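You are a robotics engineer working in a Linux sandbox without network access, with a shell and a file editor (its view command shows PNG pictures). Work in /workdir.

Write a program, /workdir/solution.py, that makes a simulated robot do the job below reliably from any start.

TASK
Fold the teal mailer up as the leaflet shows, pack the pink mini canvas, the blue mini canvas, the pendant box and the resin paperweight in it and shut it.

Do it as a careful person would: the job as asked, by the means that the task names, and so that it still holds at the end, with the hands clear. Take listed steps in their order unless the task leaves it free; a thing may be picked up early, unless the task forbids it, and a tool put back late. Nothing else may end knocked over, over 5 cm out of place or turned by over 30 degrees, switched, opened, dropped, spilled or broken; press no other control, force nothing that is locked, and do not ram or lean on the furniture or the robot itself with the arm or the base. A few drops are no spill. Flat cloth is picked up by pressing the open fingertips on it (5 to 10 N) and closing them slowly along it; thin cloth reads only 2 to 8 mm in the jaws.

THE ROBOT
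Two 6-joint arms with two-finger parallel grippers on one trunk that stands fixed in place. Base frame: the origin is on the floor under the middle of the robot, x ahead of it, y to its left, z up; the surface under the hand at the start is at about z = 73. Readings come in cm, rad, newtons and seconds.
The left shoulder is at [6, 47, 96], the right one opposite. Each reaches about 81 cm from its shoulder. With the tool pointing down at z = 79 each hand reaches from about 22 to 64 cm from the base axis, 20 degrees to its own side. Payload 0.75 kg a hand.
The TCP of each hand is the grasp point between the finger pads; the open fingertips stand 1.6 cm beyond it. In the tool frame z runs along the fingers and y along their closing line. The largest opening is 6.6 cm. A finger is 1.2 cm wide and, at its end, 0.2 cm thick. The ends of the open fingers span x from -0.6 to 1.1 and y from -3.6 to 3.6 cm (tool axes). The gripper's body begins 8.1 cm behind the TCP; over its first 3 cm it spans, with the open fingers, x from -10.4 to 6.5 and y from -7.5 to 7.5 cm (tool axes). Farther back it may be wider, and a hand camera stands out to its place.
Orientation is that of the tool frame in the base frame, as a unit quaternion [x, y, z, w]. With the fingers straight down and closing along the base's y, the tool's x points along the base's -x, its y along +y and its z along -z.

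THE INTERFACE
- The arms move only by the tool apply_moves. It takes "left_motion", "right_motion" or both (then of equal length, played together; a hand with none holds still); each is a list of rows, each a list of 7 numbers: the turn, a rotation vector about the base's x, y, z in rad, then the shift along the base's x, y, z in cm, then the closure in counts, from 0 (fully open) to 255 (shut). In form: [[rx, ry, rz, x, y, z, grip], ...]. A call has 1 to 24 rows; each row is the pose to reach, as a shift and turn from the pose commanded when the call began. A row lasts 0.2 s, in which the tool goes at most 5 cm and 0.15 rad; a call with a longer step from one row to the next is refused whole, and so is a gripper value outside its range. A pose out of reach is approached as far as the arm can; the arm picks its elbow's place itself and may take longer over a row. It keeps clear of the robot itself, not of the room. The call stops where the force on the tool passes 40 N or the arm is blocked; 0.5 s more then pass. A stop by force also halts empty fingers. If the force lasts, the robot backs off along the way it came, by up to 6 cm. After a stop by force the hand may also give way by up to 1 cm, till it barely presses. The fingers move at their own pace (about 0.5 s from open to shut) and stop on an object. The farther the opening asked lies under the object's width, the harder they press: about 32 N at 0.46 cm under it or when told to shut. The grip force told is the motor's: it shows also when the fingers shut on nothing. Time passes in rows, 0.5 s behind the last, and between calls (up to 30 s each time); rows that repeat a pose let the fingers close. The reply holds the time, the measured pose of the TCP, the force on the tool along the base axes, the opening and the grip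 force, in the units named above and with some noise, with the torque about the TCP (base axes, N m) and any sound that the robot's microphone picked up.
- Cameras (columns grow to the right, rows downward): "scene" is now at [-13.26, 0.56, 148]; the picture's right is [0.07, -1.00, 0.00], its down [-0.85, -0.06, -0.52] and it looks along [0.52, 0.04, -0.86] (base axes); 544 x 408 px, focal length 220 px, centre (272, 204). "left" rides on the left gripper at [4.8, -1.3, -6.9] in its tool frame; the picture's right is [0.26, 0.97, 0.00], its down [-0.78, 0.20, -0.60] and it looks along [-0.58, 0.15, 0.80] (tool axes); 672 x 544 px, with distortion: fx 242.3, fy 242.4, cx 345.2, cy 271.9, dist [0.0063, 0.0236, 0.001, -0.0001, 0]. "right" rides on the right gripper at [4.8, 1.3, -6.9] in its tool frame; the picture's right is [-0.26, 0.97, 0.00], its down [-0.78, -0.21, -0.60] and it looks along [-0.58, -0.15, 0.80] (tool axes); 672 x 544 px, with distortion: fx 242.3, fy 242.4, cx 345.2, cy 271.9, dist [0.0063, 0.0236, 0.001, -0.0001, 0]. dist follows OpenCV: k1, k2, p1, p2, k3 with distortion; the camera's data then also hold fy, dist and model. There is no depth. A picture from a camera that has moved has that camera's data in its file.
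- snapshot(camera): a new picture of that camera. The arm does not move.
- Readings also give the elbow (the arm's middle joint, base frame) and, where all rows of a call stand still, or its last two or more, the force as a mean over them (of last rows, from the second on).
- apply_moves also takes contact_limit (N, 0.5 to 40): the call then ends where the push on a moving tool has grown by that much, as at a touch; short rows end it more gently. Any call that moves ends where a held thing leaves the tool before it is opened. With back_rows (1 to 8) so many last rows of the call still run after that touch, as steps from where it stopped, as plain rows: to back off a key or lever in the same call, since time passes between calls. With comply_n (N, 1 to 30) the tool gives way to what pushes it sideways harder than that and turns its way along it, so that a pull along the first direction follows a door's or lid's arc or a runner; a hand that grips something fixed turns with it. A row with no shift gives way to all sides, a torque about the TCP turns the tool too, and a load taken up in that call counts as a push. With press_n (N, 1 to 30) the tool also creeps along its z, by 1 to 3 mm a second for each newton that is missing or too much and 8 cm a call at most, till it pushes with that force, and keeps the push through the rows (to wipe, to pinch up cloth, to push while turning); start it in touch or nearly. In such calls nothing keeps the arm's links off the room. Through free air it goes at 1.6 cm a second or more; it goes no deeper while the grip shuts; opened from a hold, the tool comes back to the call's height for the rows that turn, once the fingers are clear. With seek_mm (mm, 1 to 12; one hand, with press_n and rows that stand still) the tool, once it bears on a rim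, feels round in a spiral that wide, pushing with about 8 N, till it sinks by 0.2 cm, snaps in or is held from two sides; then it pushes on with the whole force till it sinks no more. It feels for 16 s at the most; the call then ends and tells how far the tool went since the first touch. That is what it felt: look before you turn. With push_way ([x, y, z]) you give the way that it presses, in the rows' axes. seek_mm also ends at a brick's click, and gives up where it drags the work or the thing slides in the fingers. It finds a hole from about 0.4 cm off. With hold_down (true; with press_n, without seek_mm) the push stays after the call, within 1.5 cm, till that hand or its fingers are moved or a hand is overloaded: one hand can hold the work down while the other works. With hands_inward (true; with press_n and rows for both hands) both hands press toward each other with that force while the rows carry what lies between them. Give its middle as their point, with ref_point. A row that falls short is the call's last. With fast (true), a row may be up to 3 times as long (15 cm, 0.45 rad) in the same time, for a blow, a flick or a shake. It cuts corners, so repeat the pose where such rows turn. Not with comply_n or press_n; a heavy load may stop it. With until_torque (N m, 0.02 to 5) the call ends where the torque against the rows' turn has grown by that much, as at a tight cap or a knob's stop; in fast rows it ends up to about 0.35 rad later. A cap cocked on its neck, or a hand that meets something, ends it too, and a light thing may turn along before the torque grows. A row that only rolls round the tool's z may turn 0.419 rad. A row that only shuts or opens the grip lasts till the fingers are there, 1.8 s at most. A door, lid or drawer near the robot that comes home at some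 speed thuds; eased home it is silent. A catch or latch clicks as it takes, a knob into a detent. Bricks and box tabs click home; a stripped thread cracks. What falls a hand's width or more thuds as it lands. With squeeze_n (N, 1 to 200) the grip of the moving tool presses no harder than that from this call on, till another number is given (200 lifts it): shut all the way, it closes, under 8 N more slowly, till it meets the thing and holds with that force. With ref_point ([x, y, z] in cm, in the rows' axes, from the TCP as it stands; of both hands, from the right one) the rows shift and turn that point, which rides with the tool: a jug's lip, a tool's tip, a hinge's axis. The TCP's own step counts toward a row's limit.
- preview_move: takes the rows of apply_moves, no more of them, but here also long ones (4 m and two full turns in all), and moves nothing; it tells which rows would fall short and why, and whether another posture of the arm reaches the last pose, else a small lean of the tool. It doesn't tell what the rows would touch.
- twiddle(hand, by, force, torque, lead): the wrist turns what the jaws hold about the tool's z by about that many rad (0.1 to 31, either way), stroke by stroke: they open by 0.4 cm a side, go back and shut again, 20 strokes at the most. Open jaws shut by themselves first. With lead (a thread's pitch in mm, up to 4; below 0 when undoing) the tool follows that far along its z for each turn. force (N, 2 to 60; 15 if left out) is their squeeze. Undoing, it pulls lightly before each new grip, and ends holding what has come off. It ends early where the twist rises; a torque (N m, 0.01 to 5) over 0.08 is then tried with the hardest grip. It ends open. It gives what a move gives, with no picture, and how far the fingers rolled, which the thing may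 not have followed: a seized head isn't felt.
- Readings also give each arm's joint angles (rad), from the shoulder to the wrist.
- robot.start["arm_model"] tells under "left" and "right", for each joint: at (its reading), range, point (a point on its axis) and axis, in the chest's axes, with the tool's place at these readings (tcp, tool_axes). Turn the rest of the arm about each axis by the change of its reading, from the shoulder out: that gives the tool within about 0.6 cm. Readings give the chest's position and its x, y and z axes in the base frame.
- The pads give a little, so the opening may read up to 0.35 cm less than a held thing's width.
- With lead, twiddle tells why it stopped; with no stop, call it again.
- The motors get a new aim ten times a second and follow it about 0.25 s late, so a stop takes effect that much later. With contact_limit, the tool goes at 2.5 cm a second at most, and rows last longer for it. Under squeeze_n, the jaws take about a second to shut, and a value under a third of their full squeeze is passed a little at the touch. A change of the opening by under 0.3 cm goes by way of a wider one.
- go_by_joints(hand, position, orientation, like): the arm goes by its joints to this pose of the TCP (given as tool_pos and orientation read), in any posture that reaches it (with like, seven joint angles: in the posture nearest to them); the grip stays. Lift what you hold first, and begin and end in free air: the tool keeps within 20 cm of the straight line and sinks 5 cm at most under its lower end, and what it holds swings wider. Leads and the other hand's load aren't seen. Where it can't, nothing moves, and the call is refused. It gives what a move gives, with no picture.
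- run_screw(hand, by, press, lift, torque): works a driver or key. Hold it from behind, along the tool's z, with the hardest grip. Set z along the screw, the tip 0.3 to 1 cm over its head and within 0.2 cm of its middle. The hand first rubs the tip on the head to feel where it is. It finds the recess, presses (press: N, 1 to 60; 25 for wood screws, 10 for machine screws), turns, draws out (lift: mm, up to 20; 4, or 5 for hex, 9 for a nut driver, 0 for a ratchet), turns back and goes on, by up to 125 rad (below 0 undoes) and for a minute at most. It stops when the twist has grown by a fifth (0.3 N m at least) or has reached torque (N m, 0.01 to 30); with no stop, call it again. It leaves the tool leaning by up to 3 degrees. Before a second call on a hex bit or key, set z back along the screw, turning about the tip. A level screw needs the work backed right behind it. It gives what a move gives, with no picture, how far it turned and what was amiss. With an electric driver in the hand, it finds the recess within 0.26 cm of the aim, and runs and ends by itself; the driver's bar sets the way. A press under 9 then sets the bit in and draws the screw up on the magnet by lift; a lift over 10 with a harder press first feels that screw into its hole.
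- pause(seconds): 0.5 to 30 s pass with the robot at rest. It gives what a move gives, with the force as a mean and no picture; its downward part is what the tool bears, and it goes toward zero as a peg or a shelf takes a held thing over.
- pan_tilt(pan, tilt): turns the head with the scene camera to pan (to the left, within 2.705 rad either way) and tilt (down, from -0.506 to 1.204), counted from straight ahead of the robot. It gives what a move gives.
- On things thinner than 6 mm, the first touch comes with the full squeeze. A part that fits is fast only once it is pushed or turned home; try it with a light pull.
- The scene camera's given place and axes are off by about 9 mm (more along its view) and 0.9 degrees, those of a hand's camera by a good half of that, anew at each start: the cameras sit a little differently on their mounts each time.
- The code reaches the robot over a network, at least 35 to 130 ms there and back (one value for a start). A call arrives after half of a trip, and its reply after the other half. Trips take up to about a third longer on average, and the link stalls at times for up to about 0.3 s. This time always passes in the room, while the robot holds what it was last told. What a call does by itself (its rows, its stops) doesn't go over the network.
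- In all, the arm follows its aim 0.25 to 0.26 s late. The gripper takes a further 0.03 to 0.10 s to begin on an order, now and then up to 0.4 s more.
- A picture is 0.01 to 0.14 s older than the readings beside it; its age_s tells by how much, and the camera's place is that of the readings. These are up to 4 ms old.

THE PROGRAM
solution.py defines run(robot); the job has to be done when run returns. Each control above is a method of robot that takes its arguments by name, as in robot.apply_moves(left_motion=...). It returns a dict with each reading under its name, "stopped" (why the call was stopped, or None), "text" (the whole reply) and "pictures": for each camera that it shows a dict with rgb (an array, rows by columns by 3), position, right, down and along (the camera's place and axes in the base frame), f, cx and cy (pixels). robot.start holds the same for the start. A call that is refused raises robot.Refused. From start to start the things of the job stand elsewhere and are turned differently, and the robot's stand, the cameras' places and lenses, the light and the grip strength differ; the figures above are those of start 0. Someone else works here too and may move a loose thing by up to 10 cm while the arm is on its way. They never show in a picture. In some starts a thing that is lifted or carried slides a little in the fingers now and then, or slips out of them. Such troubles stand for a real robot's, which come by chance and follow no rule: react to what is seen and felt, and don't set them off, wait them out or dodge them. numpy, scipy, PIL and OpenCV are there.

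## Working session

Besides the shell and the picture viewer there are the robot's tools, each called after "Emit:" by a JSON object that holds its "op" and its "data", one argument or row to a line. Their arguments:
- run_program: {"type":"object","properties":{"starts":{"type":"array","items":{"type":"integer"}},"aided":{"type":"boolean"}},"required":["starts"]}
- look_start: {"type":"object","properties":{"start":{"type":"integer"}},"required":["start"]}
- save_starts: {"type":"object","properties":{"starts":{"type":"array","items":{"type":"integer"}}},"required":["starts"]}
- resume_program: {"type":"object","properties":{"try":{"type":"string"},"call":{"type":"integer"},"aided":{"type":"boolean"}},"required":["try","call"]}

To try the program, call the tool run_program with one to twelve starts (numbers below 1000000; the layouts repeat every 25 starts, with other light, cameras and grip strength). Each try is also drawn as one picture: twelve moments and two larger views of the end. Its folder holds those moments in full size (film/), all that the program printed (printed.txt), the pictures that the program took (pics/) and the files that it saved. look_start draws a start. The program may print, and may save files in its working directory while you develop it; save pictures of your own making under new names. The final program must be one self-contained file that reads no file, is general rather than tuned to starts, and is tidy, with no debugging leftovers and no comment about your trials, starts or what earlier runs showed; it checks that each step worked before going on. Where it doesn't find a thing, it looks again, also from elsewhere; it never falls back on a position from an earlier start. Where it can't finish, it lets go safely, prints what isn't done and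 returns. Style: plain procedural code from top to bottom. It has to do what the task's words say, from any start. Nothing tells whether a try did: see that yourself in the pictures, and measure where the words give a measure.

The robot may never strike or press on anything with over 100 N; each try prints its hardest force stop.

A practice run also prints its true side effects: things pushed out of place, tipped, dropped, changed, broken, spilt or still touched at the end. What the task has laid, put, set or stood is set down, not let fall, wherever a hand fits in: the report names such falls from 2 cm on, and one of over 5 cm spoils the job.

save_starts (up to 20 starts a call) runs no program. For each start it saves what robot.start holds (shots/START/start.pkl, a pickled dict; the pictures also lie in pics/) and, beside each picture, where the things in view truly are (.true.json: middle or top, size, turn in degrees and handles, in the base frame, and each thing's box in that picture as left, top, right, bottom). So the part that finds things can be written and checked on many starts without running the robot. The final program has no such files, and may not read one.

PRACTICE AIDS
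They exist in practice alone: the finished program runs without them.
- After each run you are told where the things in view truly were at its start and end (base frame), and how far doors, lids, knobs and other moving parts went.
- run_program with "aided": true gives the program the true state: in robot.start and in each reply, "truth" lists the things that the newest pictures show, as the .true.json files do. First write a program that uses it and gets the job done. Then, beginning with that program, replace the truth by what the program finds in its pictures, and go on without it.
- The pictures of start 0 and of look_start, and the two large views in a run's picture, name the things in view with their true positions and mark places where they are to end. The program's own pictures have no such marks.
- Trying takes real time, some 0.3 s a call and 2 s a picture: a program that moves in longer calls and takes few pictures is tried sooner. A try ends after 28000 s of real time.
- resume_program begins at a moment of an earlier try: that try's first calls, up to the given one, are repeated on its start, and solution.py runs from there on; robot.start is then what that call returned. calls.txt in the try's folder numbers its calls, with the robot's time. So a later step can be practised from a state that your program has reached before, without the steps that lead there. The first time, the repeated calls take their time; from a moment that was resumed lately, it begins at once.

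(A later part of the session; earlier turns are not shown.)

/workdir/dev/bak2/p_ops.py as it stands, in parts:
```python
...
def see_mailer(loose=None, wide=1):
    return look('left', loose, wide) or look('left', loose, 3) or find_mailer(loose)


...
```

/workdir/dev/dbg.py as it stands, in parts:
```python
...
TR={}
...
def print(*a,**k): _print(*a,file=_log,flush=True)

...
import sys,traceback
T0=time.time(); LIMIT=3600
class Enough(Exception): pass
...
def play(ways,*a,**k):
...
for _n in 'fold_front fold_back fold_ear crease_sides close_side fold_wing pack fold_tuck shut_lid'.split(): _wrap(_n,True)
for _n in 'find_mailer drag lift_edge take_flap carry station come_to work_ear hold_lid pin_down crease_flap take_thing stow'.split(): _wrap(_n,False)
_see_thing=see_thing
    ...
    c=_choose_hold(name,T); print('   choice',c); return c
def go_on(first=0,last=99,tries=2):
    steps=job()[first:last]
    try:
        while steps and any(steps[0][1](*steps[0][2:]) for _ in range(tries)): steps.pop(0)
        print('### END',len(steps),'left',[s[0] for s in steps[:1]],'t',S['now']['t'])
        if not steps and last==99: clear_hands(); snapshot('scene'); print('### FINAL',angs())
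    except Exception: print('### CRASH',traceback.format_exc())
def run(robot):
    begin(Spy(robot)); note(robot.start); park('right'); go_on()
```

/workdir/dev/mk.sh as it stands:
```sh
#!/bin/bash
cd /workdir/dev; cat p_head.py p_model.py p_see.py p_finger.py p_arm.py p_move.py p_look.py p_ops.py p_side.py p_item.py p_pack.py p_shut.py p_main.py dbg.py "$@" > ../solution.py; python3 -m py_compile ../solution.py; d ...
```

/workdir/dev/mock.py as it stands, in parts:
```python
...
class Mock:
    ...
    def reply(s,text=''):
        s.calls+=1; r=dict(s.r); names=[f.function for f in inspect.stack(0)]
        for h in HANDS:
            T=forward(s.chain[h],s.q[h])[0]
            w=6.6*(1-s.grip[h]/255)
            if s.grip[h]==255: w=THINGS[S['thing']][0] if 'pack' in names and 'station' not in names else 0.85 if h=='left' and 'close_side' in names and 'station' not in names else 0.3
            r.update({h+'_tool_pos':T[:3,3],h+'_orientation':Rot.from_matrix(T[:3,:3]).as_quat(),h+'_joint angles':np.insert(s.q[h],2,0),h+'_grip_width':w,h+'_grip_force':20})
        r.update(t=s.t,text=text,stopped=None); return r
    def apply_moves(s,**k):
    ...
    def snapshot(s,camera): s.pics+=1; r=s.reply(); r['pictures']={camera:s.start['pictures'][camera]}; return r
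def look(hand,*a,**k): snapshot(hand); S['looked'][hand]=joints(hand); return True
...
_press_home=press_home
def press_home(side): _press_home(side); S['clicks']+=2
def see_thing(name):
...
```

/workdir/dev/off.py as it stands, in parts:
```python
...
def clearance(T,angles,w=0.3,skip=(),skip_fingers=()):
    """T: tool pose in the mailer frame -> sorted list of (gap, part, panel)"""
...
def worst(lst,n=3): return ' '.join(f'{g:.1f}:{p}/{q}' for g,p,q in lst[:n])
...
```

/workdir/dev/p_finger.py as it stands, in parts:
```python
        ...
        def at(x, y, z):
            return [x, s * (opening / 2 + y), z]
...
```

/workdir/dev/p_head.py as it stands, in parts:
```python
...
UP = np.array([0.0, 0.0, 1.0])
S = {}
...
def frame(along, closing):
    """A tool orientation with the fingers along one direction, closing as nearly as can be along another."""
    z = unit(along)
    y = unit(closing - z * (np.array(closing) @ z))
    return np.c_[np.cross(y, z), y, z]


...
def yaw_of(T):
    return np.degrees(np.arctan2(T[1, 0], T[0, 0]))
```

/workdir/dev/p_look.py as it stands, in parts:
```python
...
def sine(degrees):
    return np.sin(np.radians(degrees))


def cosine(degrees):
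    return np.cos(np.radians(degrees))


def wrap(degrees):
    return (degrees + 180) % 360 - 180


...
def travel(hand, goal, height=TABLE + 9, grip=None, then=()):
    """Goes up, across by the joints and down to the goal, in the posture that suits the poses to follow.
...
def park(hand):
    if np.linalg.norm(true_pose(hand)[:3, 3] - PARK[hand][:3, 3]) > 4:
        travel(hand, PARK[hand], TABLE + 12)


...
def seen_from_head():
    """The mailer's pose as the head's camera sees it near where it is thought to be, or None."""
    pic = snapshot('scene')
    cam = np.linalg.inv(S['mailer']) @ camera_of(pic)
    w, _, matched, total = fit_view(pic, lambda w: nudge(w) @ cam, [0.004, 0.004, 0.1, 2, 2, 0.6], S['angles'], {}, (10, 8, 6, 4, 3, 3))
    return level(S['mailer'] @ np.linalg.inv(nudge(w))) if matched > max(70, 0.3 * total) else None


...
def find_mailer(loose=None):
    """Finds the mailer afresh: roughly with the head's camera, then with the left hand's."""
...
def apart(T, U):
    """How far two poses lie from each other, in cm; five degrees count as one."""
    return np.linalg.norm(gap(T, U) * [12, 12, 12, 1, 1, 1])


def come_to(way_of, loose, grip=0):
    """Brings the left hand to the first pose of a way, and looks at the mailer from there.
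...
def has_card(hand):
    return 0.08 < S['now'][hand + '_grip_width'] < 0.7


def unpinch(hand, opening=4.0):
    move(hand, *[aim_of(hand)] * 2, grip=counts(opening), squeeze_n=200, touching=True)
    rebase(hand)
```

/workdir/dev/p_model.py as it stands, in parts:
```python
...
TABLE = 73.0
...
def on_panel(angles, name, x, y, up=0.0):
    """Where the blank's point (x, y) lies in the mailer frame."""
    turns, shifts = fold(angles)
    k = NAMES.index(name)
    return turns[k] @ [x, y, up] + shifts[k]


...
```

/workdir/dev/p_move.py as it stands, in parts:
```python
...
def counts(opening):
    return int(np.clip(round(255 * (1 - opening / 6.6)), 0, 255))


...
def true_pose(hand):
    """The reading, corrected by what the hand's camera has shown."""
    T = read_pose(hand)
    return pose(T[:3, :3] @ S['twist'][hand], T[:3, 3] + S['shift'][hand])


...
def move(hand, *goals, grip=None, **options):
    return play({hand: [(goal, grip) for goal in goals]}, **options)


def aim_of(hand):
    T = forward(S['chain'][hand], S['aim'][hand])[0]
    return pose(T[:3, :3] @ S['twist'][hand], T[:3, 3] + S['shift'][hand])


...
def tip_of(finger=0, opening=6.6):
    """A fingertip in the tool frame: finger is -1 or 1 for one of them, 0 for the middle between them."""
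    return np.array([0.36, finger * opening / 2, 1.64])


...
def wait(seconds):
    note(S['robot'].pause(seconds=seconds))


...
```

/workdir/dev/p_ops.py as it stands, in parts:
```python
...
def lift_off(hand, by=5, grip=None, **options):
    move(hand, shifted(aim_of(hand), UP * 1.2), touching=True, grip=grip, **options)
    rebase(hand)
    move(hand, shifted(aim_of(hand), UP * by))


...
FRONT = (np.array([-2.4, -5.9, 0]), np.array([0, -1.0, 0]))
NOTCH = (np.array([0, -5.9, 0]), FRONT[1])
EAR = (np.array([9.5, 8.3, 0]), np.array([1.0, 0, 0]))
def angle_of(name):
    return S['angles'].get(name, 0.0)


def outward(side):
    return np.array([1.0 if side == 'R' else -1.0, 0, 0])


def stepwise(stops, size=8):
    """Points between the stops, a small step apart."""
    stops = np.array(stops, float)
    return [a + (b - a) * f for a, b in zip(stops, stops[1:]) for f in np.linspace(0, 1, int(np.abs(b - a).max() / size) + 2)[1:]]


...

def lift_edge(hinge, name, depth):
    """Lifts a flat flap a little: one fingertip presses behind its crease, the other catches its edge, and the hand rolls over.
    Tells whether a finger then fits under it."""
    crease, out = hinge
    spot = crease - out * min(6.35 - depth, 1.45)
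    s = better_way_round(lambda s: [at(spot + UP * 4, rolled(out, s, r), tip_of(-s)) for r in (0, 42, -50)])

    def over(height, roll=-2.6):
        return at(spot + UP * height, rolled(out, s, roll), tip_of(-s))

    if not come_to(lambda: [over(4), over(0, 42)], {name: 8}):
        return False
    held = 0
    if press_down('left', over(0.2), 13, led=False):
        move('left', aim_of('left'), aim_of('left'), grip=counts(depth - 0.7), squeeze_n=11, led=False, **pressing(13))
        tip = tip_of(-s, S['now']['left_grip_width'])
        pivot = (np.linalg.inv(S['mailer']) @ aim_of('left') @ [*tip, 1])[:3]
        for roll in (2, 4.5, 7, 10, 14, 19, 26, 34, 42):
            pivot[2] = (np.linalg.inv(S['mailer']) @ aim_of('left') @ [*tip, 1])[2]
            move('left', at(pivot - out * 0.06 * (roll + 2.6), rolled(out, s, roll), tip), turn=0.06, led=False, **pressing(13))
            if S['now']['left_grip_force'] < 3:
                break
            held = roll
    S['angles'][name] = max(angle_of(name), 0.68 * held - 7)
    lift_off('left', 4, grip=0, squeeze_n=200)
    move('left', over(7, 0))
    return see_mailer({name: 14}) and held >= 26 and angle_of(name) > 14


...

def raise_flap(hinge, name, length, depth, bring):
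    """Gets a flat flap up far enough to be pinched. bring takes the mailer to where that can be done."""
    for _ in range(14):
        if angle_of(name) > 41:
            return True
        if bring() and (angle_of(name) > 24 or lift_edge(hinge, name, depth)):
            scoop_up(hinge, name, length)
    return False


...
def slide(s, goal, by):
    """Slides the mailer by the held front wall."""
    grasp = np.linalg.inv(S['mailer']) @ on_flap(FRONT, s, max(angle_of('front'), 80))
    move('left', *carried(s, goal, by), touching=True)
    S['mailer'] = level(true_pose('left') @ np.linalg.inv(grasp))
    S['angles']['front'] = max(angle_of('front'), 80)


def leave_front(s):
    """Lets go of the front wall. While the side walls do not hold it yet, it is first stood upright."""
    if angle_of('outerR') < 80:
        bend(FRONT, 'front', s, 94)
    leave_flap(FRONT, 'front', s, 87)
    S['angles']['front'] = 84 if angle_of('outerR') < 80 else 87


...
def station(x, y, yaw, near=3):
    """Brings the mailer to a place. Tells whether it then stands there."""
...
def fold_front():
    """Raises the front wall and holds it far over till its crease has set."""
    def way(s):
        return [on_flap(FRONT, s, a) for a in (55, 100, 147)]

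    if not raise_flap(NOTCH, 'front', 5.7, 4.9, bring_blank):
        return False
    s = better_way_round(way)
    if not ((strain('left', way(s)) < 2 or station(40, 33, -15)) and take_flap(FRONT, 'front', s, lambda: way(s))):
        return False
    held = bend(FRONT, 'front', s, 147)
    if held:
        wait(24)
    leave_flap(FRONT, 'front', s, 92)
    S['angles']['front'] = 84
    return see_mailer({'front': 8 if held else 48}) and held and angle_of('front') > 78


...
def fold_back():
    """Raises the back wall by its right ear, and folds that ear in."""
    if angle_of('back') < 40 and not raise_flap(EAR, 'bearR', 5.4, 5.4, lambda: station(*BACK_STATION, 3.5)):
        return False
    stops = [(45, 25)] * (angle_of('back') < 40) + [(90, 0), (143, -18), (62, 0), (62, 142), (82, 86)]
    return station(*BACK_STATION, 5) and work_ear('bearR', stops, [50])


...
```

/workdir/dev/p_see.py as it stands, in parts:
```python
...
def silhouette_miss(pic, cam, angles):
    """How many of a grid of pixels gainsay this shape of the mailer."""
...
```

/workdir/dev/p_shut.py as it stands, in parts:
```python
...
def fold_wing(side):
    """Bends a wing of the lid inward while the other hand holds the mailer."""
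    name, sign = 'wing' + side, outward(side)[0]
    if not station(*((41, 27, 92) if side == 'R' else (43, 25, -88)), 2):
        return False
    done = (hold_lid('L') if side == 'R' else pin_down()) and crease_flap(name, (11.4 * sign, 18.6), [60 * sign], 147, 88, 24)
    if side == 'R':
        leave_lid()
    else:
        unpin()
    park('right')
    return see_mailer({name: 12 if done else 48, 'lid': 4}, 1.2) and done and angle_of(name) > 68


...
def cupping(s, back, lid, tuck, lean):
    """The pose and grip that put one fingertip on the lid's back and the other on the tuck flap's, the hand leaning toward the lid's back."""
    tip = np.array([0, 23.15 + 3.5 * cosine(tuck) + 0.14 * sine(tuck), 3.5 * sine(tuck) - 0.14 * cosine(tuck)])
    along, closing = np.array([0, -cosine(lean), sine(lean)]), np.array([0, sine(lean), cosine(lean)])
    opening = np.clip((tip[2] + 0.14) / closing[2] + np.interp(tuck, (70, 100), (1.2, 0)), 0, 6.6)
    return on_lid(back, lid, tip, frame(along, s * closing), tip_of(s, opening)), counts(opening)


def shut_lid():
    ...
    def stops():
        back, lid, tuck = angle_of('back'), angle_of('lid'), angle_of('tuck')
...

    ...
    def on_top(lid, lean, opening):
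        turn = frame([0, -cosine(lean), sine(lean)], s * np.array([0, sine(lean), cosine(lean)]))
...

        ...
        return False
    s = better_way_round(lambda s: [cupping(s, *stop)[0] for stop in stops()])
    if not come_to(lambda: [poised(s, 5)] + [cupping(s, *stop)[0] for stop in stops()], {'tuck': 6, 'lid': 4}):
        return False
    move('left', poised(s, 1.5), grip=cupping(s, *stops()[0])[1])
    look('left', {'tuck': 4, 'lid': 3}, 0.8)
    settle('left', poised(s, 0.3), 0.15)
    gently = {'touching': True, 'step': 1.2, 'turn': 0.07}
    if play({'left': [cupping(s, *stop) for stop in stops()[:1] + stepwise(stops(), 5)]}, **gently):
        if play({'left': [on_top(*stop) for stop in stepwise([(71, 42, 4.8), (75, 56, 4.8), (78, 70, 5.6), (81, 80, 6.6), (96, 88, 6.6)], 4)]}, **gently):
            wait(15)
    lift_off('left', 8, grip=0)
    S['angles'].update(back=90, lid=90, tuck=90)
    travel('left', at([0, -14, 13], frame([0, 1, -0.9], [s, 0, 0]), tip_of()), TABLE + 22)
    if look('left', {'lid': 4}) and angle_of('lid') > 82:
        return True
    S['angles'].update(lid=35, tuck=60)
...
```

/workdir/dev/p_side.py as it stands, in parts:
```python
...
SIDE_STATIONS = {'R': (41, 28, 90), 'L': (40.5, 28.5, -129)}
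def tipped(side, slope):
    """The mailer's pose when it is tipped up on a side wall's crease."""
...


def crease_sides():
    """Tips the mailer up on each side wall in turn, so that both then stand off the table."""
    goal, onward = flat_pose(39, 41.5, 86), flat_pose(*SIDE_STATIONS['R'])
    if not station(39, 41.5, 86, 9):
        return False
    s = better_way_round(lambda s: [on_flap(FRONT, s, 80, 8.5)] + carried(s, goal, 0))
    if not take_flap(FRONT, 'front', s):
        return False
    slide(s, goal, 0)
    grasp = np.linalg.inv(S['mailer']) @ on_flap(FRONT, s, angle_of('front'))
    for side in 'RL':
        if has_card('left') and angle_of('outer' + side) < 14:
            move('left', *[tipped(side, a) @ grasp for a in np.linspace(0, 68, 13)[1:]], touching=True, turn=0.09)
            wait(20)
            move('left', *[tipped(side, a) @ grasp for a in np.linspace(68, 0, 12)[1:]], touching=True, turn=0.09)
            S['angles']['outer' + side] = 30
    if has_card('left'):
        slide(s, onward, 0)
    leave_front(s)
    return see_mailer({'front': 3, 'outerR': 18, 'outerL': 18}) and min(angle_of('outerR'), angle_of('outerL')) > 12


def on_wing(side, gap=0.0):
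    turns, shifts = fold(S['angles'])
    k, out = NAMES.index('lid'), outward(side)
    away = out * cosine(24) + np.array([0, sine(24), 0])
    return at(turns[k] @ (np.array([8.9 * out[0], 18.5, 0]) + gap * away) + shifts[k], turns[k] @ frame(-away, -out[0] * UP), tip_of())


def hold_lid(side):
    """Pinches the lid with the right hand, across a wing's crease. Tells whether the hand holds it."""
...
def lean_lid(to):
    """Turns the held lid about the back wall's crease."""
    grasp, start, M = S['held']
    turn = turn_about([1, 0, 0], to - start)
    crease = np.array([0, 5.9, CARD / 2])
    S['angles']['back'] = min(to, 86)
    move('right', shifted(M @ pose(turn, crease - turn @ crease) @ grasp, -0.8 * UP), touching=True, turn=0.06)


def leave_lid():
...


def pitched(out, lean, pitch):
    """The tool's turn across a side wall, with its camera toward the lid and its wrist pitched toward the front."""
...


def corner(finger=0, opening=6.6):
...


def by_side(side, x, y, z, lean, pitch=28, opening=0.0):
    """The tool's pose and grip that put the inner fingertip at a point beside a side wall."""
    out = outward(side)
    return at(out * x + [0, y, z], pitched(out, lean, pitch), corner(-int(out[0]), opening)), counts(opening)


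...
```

```bash
cd /workdir/dev; python3 - <<'E'
def sub(f,a,b):
    s=open(f).read(); assert s.count(a)==1,(f,a,s.count(a)); open(f,'w').write(s.replace(a,b))
def cut(f,a,b,new):
    s=open(f).read(); i=s.index(a); j=s.index(b,i) if b else len(s); open(f,'w').write(s[:i]+new+s[j:])
sub('p_ops.py','''def raise_flap(hinge, name, length, depth, bring):
    """Gets a flat flap up far enough to be pinched. bring takes the mailer to where that can be done."""''','''def raise_flap(hinge, name, length, edge, bring):
    """Gets a flat flap up far enough to be pinched. edge tells where to lift it; bring takes the mailer to where that can be done."""''')
sub('p_ops.py',"lift_edge(hinge, name, depth)):","lift_edge(name, *edge)):")
sub('p_ops.py',"def lift_edge(hinge, name, depth):","def lift_edge(name, hinge, depth):")
sub('p_ops.py',"raise_flap(NOTCH, 'front', 5.7, 4.9, bring_blank)","raise_flap(FRONT, 'front', 5.7, (NOTCH, 4.9), bring_blank)")
sub('p_ops.py',"raise_flap(EAR, 'bearR', 5.4, 5.4, lambda","raise_flap(EAR, 'bearR', 5.4, (EAR, 5.4), lambda")

cut('p_side.py',"    for side in 'RL':\n        if has_card","def on_wing(",'''    for side in 'RL':
        if has_card('left') and angle_of('outer' + side) < 14:
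            move('left', *[tipped(side, a) @ grasp for a in np.linspace(0, 68, 13)[1:]], touching=True, turn=0.09)
            if has_card('left') and apart(true_pose('left'), tipped(side, 68) @ grasp) < 3:
                wait(20)
                S['angles']['outer' + side] = 28
            move('left', *[tipped(side, a) @ grasp for a in np.linspace(68, 0, 12)[1:]], touching=True, turn=0.09)
    if has_card('left'):
        slide(s, onward, 0)
    leave_front(s)
    return see_mailer({'front': 3, 'outerR': 4, 'outerL': 6}) and min(angle_of('outerR'), angle_of('outerL')) > 13


''')
sub('p_side.py',"    S['angles']['back'] = min(to, 86)","    S['angles']['back'] = min(to, 87)")
sub('p_side.py',"@ grasp, -0.8 * UP)","@ grasp, -0.4 * UP)")
cut('p_side.py',"def by_side(",None,'''def by_side(side, x, z, lean, opening=0.0, y=4.0, pitch=32):
    """The tool's pose and grip that put the inner fingertip at a point beside a side wall."""
    out = outward(side)
    return at(out * x + [0, y, z], pitched(out, lean, pitch), corner(-int(out[0]), opening)), counts(opening)


def behind(side, x, z, lean, wall=10.2):
    """As by_side, opened so far that the outer fingertip backs the wall."""
    return by_side(side, x, z, lean, (wall - x) / cosine(lean))


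def astride(side, z, pitch=32, x=9.55):
    return at(outward(side) * x + [0, 4.1, z], pitched(outward(side), 0, pitch), corner())


def side_view(side, height=11):
    """A pose from which the left hand's camera sees a side flap and the corners beside it."""
    out = outward(side)
    tip = on_panel(S['angles'], 'inner' + side, 21.75 * out[0], 0)
    return at(out * 13 + UP * max(height, tip[2] + 4.5), pitched(out, -28, 28), tip_of())


def side_names(side):
    return [name + side for name in ('outer', 'top', 'inner')]


def see_curl(side):
    """Finds out how a side flap stands when its three creases may be at any angle."""
    pic, cam = snapshot('left'), np.linalg.inv(S['mailer']) @ true_pose('left') @ S['mount']['left']
    shapes = [{**S['angles'], **dict(zip(side_names(side), (a, b, c)))} for a in range(10, 91, 10) for b in (0, 25, 50, 80) for c in (0, 25, 50, 75, 100)]
    S['angles'] = min(shapes, key=lambda angles: silhouette_miss(pic, cam, angles))
    look('left', dict.fromkeys(side_names(side), 8), 0.5)


def stand_side(side):
    """Pushes a side flap upright and bends its top strip over, with the fingertip close to the strip so that the next crease stays straight."""
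    start = min(angle_of('outer' + side), 55)

    def under(a, opening=0.0):
        return by_side(side, 9.3 + 12.2 * cosine(a), max(12.2 * sine(a) - 2.4, 1.0), -25 - a / 10, opening, 2.5 + a / 50, 10 + a / 4)

    play({'left': [by_side(side, 24, z, -27, 0, 2.5, 10) for z in (11, max(12.2 * sine(start) - 3.8, 1.0))]})
    play({'left': [under(a) for a in np.linspace(start - 3, 60, 6)] + [under(62, 2.2), under(65, 4.5)]}, step=2, touching=True)
    play({'left': [by_side(side, x, z, -32, 4.5) for x, z in ((10.1, 8.2), (9.3, 8.1), (8.5, 7.8), (8.0, 7.1), (7.9, 6.3))]}, step=1, touching=True)


def gather_side(side):
    """Pushes a side flap upright whose inner half is already bent over."""
    x = 7.3 + 5.8 * cosine(angle_of('outer' + side))
    play({'left': [by_side(side, x, 14, -40, 6.6), by_side(side, x, 7.3, -40, 6.6)]}, step=2, touching=True)
    play({'left': [by_side(side, 5.2, 8.2, -40, 6.6), behind(side, 6.8, 7, -36)]}, step=1, touching=True)


def roll_side(side):
    """Rolls the inner half of an upright side flap down over the ears, and squeezes the doubled wall low down."""
    soft = {'touching': True, 'squeeze_n': 14, 'step': 0.4, 'turn': 0.06}
    play({'left': [behind(side, *stop) for stop in ((7.9, 5.9, -32, 11), (7.9, 5.4, -32), (7.9, 5.4, -32))]}, **soft)
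    play({'left': [behind(side, *stop) for stop in ((8, 5, -26), (8, 4.5, -20))]}, **soft)
    play({'left': [behind(side, *stop, 10) for stop in ((7.8, 3.6, -12), (7.5, 2.4, -5), (7.3, 0.9, 0))]}, **soft)
    move('left', astride(side, 0.9), touching=True, step=0.5, turn=0.05)
    move('left', *[aim_of('left')] * 5, grip=255, squeeze_n=200, touching=True)


def press_home(side, clicks):
    """Presses the doubled wall down with the fingers' rail while they squeeze it and let go again, till so many clicks are heard."""
    def lower(*stops):
        return move('left', *[astride(side, z, pitch) for z, pitch in stops for _ in range(2)], touching=True, step=0.5, turn=0.05)

    move('left', *[aim_of('left')] * 3, grip=255, squeeze_n=4, touching=True)
    z, going = 1.1, lower((2.2, 40), (1.7, 45), (1.1, 47.5))
    for grip, force in ((None, 4), (255, 22), (counts(2.2), 200), (255, 6)):
        if grip and S['clicks'] < clicks:
            move('left', *[aim_of('left')] * 5, grip=grip, squeeze_n=force, touching=True)
        while going and z > -0.8 and S['clicks'] < clicks and S['now']['left_ft_force'][2] < 24:
            z -= 0.25
            going = lower((z, 47.5))
    move('left', *[aim_of('left')] * 3, grip=counts(2.2), squeeze_n=200, touching=True)
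    lower((2.5, 40))


def lock_side(side, clicks):
    """Folds a side flap over its ears and presses it home. Tells whether so many clicks were heard."""
    if angle_of('top' + side) + angle_of('inner' + side) < 70:
        stand_side(side)
    else:
        gather_side(side)
    roll_side(side)
    S['angles'].update({'fear' + side: 88, 'bear' + side: 88})
    for _ in range(3):
        if not 0.5 < S['now']['left_grip_width'] < 3.2:
            break
        press_home(side, clicks)
        if S['clicks'] >= clicks:
            break
        move('left', astride(side, 1.4), touching=True, step=0.5, turn=0.05)
        move('left', *[aim_of('left')] * 5, grip=255, squeeze_n=200, touching=True)
    locked = S['clicks'] >= clicks - 1
    unpinch('left', 3 if locked else 6.6)
    move('left', astride(side, 3.5, 34), astride(side, 9, 34, 9.55 if locked else 11.5), astride(side, 12, 34, 11.5), step=2)
    if not locked:
        move('left', side_view(side, 16), grip=0)
        see_curl(side)
    return locked


def close_side(side):
    """Folds a side wall over the ears while the right hand holds the lid. Tells whether its tabs clicked home."""
    outer, other = 'outer' + side, 'R' if side == 'L' else 'L'
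    first = angle_of('inner' + other) < 80

    def way():
        return [side_view(side), by_side(side, 24, 3, -27, 0, 2.5, 10)[0], by_side(side, 8, 7, -32)[0], astride(side, 1, 47)]

    if not (angle_of(outer) > 13 or crease_sides()):
        return False
    if not (station(*SIDE_STATIONS[side], 2) and come_to(way, {outer: 18, 'back': 6 if first else 2, 'front': 2}) and angle_of(outer) > 13):
        return False
    locked, clicks = False, S['clicks'] + 2
    if hold_lid(other):
        lean_lid(91 if first else 87)
        locked = look('left', {outer: 4, 'back': 3, 'lid': 3}, 0.8) and any(lock_side(side, clicks) for _ in range(3))
    leave_lid()
    if locked:
        S['angles'].update(zip(side_names(side), (90, 82, 98)), back=85, front=86, lid=0)
        S['angles'].update({'fear' + side: 90, 'bear' + side: 90})
    see_mailer({'lid': 3, 'back': 1 if locked else 6})
    return locked
''')
sub('p_shut.py',"[60 * sign], 147, 88, 24)","[60 * sign], 147, 100, 24)")
sub('p_shut.py',"""    park('right')
    return see_mailer({name: 12 if done else 48, 'lid': 4}, 1.2) and done and angle_of(name) > 68""","""    park('right')
    if done:
        S['angles'][name] = 85
    return see_mailer({name: 5 if done else 48, 'lid': 4}, 1.2) and done and angle_of(name) > 72""")
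cut('p_shut.py',"    if play({'left': [cupping(s, *stop) for stop in stops()[:1]",None,'''    going = play({'left': [cupping(s, *stop) for stop in stops()[:1] + stepwise(stops(), 5)]}, **gently)
    if going and apart(true_pose('left'), aim_of('left')) < 1.8:
        if play({'left': [on_top(*stop) for stop in stepwise([(71, 42, 4.8), (75, 56, 4.8), (78, 70, 5.6), (81, 80, 6.6), (96, 88, 6.6)], 4)]}, **gently):
            wait(15)
    lift_off('left', 8, grip=0)
    S['angles'].update(back=90, lid=20, tuck=60)
    travel('left', at([0, -14, 16], frame([0, 1, -0.9], [s, 0, 0]), tip_of()), TABLE + 22)
    S['angles'].update(lid=90, tuck=90)
    if look('left', {'lid': 78}) and angle_of('lid') > 84:
        return True
    S['angles'].update(lid=25, tuck=58)
    find_mailer({'lid': 48, 'tuck': 18})
    return False
''')
sub('dbg.py',"'find_mailer drag lift_edge take_flap carry station come_to work_ear hold_lid pin_down crease_flap take_thing stow'","'find_mailer drag lift_edge scoop_up take_flap carry station come_to work_ear hold_lid lock_side pin_down crease_flap take_thing stow'")
sub('dbg.py',"def go_on(",'''_square_up=square_up
def square_up(seen,trust):
    m=TR.get('teal mailer'); b=yaw_of(S['mailer']); _square_up(seen,trust)
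    if m: print(f"   square hand {wrap(b-m['yaw']):.1f} head",None if seen is None else round(wrap(yaw_of(seen)-m['yaw']),1),'err',S['mailer'][:2,3]-m['centre'][:2])
def go_on(''')
sub('mock.py',"def press_home(side): _press_home(side); S['clicks']+=2","def press_home(side,c): _press_home(side,c); S['clicks']+=2\ndef seen_from_head(): snapshot('scene')")
sub('mock.py',"r.update(t=s.t,","r.update(left_ft_force=[0,0,0],t=s.t,")
E
cat > t53.py <<'E'
from off import *
S['mailer']=np.eye(4)
for side in 'RL':
  ang={'front':85,'back':89,'lid':2,'fearL':88,'fearR':88,'bearL':88,'bearR':88,'outerR':90,'outerL':90}; S['angles']=dict(ang,outerR=30,outerL=30)
  sk=('outerR','topR','innerR','outerL','topL','innerL')
  L={'view':(side_view(side),0),'u60':by_side(side,15.4,8.2,-31,0,3.7,25),'r1':by_side(side,10.1,8.2,-32,4.5),'r5':by_side(side,7.9,6.3,-32,4.5),'p0':behind(side,7.9,5.4,-32),'p2':behind(side,8,4.5,-20),'p3':behind(side,7.8,3.6,-12,10),'p4':behind(side,7.5,2.4,-5,10),'p5':behind(side,7.3,.9,0,10),
   'g1':by_side(side,11,7.3,-40,6.6),'g2':by_side(side,5.2,8.2,-40,6.6),'a':(astride(side,.9),220),'a40':(astride(side,2.2,40),220),'a47':(astride(side,.9,47.5),220),'a34':(astride(side,3.5,34),140),'a9':(astride(side,9,34),140)}
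  for k,(T,g) in L.items():
    print(side,k,worst([c for c in clearance(T,ang,6.6*(1-g/255),skip=sk) if not(c[1][0]=='f' and c[2][1:4]=='ear')],4))
E
python3 t53.py | head -16; for n in 0 7 18; do python3 mock.py $n; done
```

```text
R view 2.5:rail/fearR 2.5:rail/front 2.9:f-/front 5.3:f-/wingR
R u60 2.6:f-/wingR 3.1:f+/wingR 4.9:rail/fearR 5.6:cube/wingR
R r1 0.9:f-/wingR 1.8:f-/lid 2.9:f-/back 2.9:rail/fearR
R r5 0.8:cube/wingR 1.0:f-/lid 1.1:f-/wingR 1.3:f-/back
R p0 0.6:cube/wingR 1.0:f-/back 1.0:f-/lid 1.1:f-/wingR
R p2 0.6:cube/wingR 1.0:f-/back 1.2:f-/lid 1.3:f+/back
R p3 0.6:cube/wingR 0.7:cube/lid 0.9:f-/back 1.1:f+/back
R p4 0.6:cube/lid 0.6:cube/wingR 0.9:f-/back 1.0:f+/back
R p5 0.6:f+/floor 0.6:f-/floor 0.7:cube/lid 0.7:cube/wingR
R g1 0.9:f-/wingR 2.6:f-/back 2.7:f-/lid 2.9:f+/table
R g2 0.7:cube/wingR 0.9:f-/lid 1.4:f+/back 2.1:f+/wingR
R a 0.6:cube/lid 0.6:cube/wingR 0.6:f-/floor 0.7:f+/floor
R a40 0.9:f-/back 1.0:f+/back 1.4:box/fearR 1.4:box/front
R a47 0.6:f-/floor 0.6:rail/fearR 0.7:f+/floor 0.9:f+/table
R a34 0.9:cube/lid 0.9:cube/wingR 0.9:f-/back 1.5:f-/lid
R a9 0.8:cube/tuck 0.8:f+/wingR 0.8:f-/lid 1.0:f-/wingR
The mailer is folded, packed and shut.
0 t 1061 calls 630 pics 111 swings 2 bad []
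The mailer is folded, packed and shut.
7 t 972 calls 575 pics 108 swings 2 bad []
The mailer is folded, packed and shut.
18 t 1050 calls 621 pics 111 swings 2 bad []
```

```bash
cd /workdir/dev; python3 - <<'E'
def sub(f,a,b):
    s=open(f).read(); assert s.count(a)==1,(f,a,s.count(a)); open(f,'w').write(s.replace(a,b))
sub('p_shut.py',"""    find_mailer({'lid': 48, 'tuck': 18})
    return False""","""    return find_mailer({'lid': 66, 'tuck': 30}) and angle_of('lid') > 84""")
sub('dbg.py',"LIMIT=3600","LIMIT=2400")
E
./mk.sh
```

```text
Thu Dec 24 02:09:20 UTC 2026
```

Emit:
{"op": "run_program", "data": {
  "starts": [1,3,5,7,8,9,10,12,13,14,20,21],
  "aided": true
}}

```text
start 1: the program ran to its end; ended at 1419 s after 802 calls; force stops 6, the hardest at 50 N; side effects: mailer flap is still touched; picture: runs/085_start1/film.png
truly, at the start (base frame, cm): teal mailer middle [39.3, 13.7, 73.1], turned -19.0 degrees; pink mini canvas middle [57.5, -25.7, 74.9], turned 79.0 degrees; teal mailer inside top [39.4, 14.1, 73.3], turned -19.0 degrees; blue mini canvas middle [59.2, -17.7, 74.9], turned 72.0 degrees; pendant box middle [46.9, -22.9, 75.0], turned 69.0 degrees; resin paperweight middle [48.5, -14.8, 75.0], turned 75.0 degrees; teal mailer front wall middle [36.4, 5.5, 73.1], turned to 0.0 degrees (shut 90.0, open 0.0); teal mailer left front ear middle [25.0, 9.5, 73.1], turned to -0.0 degrees (shut 90.0, open 0.0); teal mailer left outer wall middle [27.3, 17.9, 73.1], turned to -0.0 degrees (shut 90.0, open 0.0); teal mailer left wall top middle [24.2, 19.0, 73.1], turned to -0.0 degrees (shut 90.0, open 0.0); order board middle [52.7, -20.3, 73.5], turned 75.0 degrees; teal mailer back wall middle [42.2, 22.1, 73.1],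 turned to -0.0 degrees (shut 90.0, open 0.0); teal mailer left inner wall middle [21.2, 20.1, 73.1], turned to 0.0 degrees (shut 90.0, open 0.0); teal mailer left back ear middle [30.7, 25.9, 73.1], turned to 0.0 degrees (shut 90.0, open 0.0); teal mailer right front ear middle [47.9, 1.6, 73.1], turned to -0.0 degrees (shut 90.0, open 0.0); teal mailer right outer wall middle [51.3, 9.5, 73.1], turned to -0.0 degrees (shut 90.0, open 0.0)
truly, at the end (base frame, cm): teal mailer middle [51.9, 19.5, 73.1], turned -123.0 degrees; pink mini canvas middle [57.5, -25.7, 74.9], turned 79.0 degrees; teal mailer inside top [52.3, 19.3, 73.3], turned -123.0 degrees; blue mini canvas middle [59.2, -17.7, 74.9], turned 72.0 degrees; pendant box middle [46.9, -22.9, 75.0], turned 69.0 degrees; resin paperweight middle [48.5, -14.8, 75.0], turned 75.0 degrees; teal mailer left wall top middle [57.2, 27.5, 79.0], turned to 80.4 degrees (shut 90.0, open 0.0); teal mailer left lid wing middle [60.2, 25.3, 84.4], turned to 71.3 degrees (shut 90.0, open 0.0); teal mailer left inner wall middle [57.0, 27.2, 76.2], turned to 98.8 degrees (shut 90.0, open 0.0); teal mailer left outer wall middle [57.3, 27.8, 76.1], turned to 89.5 degrees (shut 90.0, open 0.0); teal mailer left front ear middle [54.3, 29.4, 76.1], turned to 89.5 degrees (shut 90.0, open 0.0); teal mailer lid middle [56.7, 16.4, 84.6], turned to 14.5 degrees (shut 90.0, open 0.0); teal mailer front wall middle [46.9, 22.9, 76.0], turned to 86.6 degrees (shut 90.0, open 0.0); teal mailer back wall middle [57.1, 16.1, 76.0], turned to 83.6 degrees (shut 90.0, open 0.0); teal mailer tuck flap middle [55.8, 17.0, 92.8], turned to -0.7 degrees (shut 90.0, open 0.0); teal mailer right lid wing middle [50.1, 10.2, 84.4], turned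 to 86.6 degrees (shut 90.0, open 0.0)
truly, parts that move: teal mailer front wall turns from 90 (shut) to 0 (open) degrees: 0 at the start, 0 to 138.6 on the way, 86.6 at the end; teal mailer left front ear turns from 90 (shut) to 0 (open) degrees: -0 at the start, -5.7 to 132.4 on the way, 89.5 at the end; teal mailer left outer wall turns from 90 (shut) to 0 (open) degrees: -0 at the start, -0 to 90.5 on the way, 89.5 at the end; teal mailer left wall top turns from 90 (shut) to 0 (open) degrees: -0 at the start, -0.1 to 95.2 on the way, 80.4 at the end; teal mailer back wall turns from 90 (shut) to 0 (open) degrees: -0 at the start, -0.2 to 135.1 on the way, 83.6 at the end; teal mailer left inner wall turns from 90 (shut) to 0 (open) degrees: 0 at the start, -0.1 to 109.7 on the way, 98.8 at the end; teal mailer left back ear turns from 90 (shut) to 0 (open) degrees: 0 at the start, -1.7 to 123.5 on the way, 89.5 at the end; teal mailer right front ear turns from 90 (shut) to 0 (open) degrees: -0 at the start, -5.7 to 115.5 on the way, 89.5 at the end

start 3: the program ran to its end; ended at 1232 s after 676 calls; force stops 1, the hardest at 40 N; side effects: none; picture: runs/085_start3/film.png
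truly, at the start (base frame, cm): teal mailer middle [48.0, 30.6, 73.1], turned -29.0 degrees; pink mini canvas middle [45.8, -11.8, 74.9], turned -33.0 degrees; teal mailer inside top [48.2, 30.9, 73.3], turned -29.0 degrees; blue mini canvas middle [52.6, -16.4, 74.9], turned -40.0 degrees; pendant box middle [52.4, -3.1, 75.0], turned -43.0 degrees; resin paperweight middle [59.2, -7.7, 75.0], turned -37.0 degrees; order board middle [52.6, -9.5, 73.5], turned -37.0 degrees; teal mailer left front ear middle [33.2, 28.8, 73.1], turned to -0.0 degrees (shut 90.0, open 0.0); teal mailer front wall middle [43.7, 22.9, 73.1], turned to 0.0 degrees (shut 90.0, open 0.0); teal mailer left outer wall middle [36.8, 36.7, 73.1], turned to -0.0 degrees (shut 90.0, open 0.0); teal mailer left wall top middle [34.0, 38.3, 73.1], turned to -0.0 degrees (shut 90.0, open 0.0); teal mailer left inner wall middle [31.2, 39.8, 73.1], turned to 0.0 degrees (shut 90.0, open 0.0); teal mailer right front ear middle [54.4, 17.1, 73.1], turned to -0.0 degrees (shut 90.0, open 0.0); teal mailer left back ear middle [41.5, 44.0, 73.1], turned to 0.0 degrees (shut 90.0, open 0.0); teal mailer back wall middle [52.2, 38.3, 73.1], turned to -0.0 degrees (shut 90.0, open 0.0); teal mailer right outer wall middle [59.1, 24.4, 73.1], turned to -0.0 degrees (shut 90.0, open 0.0)
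truly, at the end (base frame, cm): teal mailer middle [41.4, 27.3, 73.1], turned 93.0 degrees; pink mini canvas middle [45.8, -11.8, 74.9], turned -33.0 degrees; teal mailer inside top [41.0, 27.3, 73.3], turned 93.0 degrees; blue mini canvas middle [52.6, -16.4, 74.9], turned -40.0 degrees; pendant box middle [52.4, -3.1, 75.0], turned -43.0 degrees; resin paperweight middle [59.2, -7.7, 75.0], turned -37.0 degrees; teal mailer front wall middle [47.4, 27.6, 76.0], turned to 86.9 degrees (shut 90.0, open 0.0); teal mailer right front ear middle [44.3, 37.0, 76.1], turned to 89.5 degrees (shut 90.0, open 0.0); teal mailer right wall top middle [40.9, 36.8, 79.0], turned to 78.0 degrees (shut 90.0, open 0.0); teal mailer right inner wall middle [40.9, 36.5, 76.2], turned to 101.2 degrees (shut 90.0, open 0.0); teal mailer right outer wall middle [40.9, 37.2, 76.1], turned to 89.6 degrees (shut 90.0, open 0.0); teal mailer tuck flap middle [34.5, 27.0, 92.9], turned to 0.0 degrees (shut 90.0, open 0.0); teal mailer lid middle [34.9, 27.0, 84.7], turned to 0.6 degrees (shut 90.0, open 0.0); teal mailer left front ear middle [45.3, 18.0, 76.1], turned to 89.5 degrees (shut 90.0, open 0.0); teal mailer left wall top middle [41.8, 17.8, 79.0], turned to 84.4 degrees (shut 90.0, open 0.0); teal mailer left inner wall middle [41.8, 18.2, 76.2], turned to 94.9 degrees (shut 90.0, open 0.0)
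truly, parts that move: teal mailer left front ear turns from 90 (shut) to 0 (open) degrees: -0 at the start, -9.9 to 116.9 on the way, 89.5 at the end; teal mailer front wall turns from 90 (shut) to 0 (open) degrees: 0 at the start, 0 to 141 on the way, 86.9 at the end; teal mailer left outer wall turns from 90 (shut) to 0 (open) degrees: -0 at the start, -2.9 to 90.5 on the way, 89.5 at the end; teal mailer left wall top turns from 90 (shut) to 0 (open) degrees: -0 at the start, -0.1 to 108.5 on the way, 84.4 at the end; teal mailer left inner wall turns from 90 (shut) to 0 (open) degrees: 0 at the start, -5.1 to 109.3 on the way, 94.9 at the end; teal mailer right front ear turns from 90 (shut) to 0 (open) degrees: -0 at the start, -9.9 to 127 on the way, 89.5 at the end; teal mailer left back ear turns from 90 (shut) to 0 (open) degrees: 0 at the start, -5.7 to 142.1 on the way, 89.5 at the end; teal mailer back wall turns from 90 (shut) to 0 (open) degrees: -0 at the start, -0.9 to 143.7 on the way, 86.8 at the end

start 5: the program ran to its end; ended at 1493 s after 766 calls; force stops 0; side effects: none; picture: runs/085_start5/film.png
truly, at the start (base frame, cm): teal mailer middle [42.1, 25.4, 73.1], turned -74.0 degrees; pink mini canvas middle [56.4, -18.2, 74.9], turned 97.0 degrees; teal mailer inside top [42.5, 25.5, 73.3], turned -74.0 degrees; blue mini canvas middle [55.4, -10.0, 74.9], turned 90.0 degrees; pendant box middle [45.4, -18.8, 75.0], turned 87.0 degrees; resin paperweight middle [44.5, -10.6, 75.0], turned 93.0 degrees; teal mailer right front ear middle [37.0, 11.4, 73.1], turned to -0.0 degrees (shut 90.0, open 0.0); teal mailer front wall middle [33.7, 23.0, 73.1], turned to 0.0 degrees (shut 90.0, open 0.0); teal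 mailer right outer wall middle [45.5, 13.1, 73.1], turned to -0.0 degrees (shut 90.0, open 0.0); teal mailer right wall top middle [46.4, 10.0, 73.1], turned to 0.0 degrees (shut 90.0, open 0.0); teal mailer right inner wall middle [47.3, 6.9, 73.1], turned to 0.0 degrees (shut 90.0, open 0.0); order board middle [50.2, -14.5, 73.5], turned 93.0 degrees; teal mailer left front ear middle [30.5, 34.7, 73.1], turned to -0.0 degrees (shut 90.0, open 0.0); teal mailer right back ear middle [53.7, 16.0, 73.1], turned to 0.0 degrees (shut 90.0, open 0.0); teal mailer back wall middle [50.6, 27.7, 73.1], turned to -0.0 degrees (shut 90.0, open 0.0); teal mailer left outer wall middle [38.7, 37.6, 73.1], turned to -0.0 degrees (shut 90.0, open 0.0)
truly, at the end (base frame, cm): teal mailer middle [41.2, 34.2, 73.1], turned -30.0 degrees; teal mailer left wall top middle [33.0, 39.0, 78.9], turned to 94.7 degrees (shut 90.0, open 0.0); teal mailer left outer wall middle [32.7, 39.2, 76.1], turned to 89.6 degrees (shut 90.0, open 0.0); teal mailer left inner wall middle [33.3, 38.9, 76.0], turned to 85.3 degrees (shut 90.0, open 0.0); teal mailer back wall middle [44.2, 39.2, 76.1], turned to 91.2 degrees (shut 90.0, open 0.0); teal mailer lid middle [41.2, 34.2, 78.7], turned to 91.1 degrees (shut 90.0, open 0.0); purple poured coaster middle [56.5, -45.5, 73.4], turned -86.0 degrees; teal mailer tuck flap middle [38.4, 29.3, 75.9], turned to 88.5 degrees (shut 90.0, open 0.0); teal mailer front wall middle [38.2, 29.1, 76.0], turned to 89.0 degrees (shut 90.0, open 0.0); teal mailer right wall top middle [49.4, 29.4, 79.0], turned to 83.0 degrees (shut 90.0, open 0.0)
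truly, parts that move: teal mailer right front ear turns from 90 (shut) to 0 (open) degrees: -0 at the start, -14.6 to 129 on the way, 89.5 at the end; teal mailer front wall turns from 90 (shut) to 0 (open) degrees: 0 at the start, 0 to 143.3 on the way, 89 at the end; teal mailer right outer wall turns from 90 (shut) to 0 (open) degrees: -0 at the start, -0 to 90.4 on the way, 89.6 at the end; teal mailer right wall top turns from 90 (shut) to 0 (open) degrees: 0 at the start, -0.3 to 97.9 on the way, 83 at the end; teal mailer right inner wall turns from 90 (shut) to 0 (open) degrees: 0 at the start, -0.1 to 110.7 on the way, 96.2 at the end; teal mailer left front ear turns from 90 (shut) to 0 (open) degrees: -0 at the start, -14.6 to 131.3 on the way, 89.5 at the end; teal mailer right back ear turns from 90 (shut) to 0 (open) degrees: 0 at the start, -11.5 to 138.7 on the way, 89.5 at the end; teal mailer back wall turns from 90 (shut) to 0 (open) degrees: -0 at the start, -0.1 to 139.5 on the way, 91.2 at the end

start 7: the program ran to its end; ended at 1264 s after 650 calls; force stops 5, the hardest at 42 N; side effects: coaster purple was pushed out of place; picture: runs/085_start7/film.png
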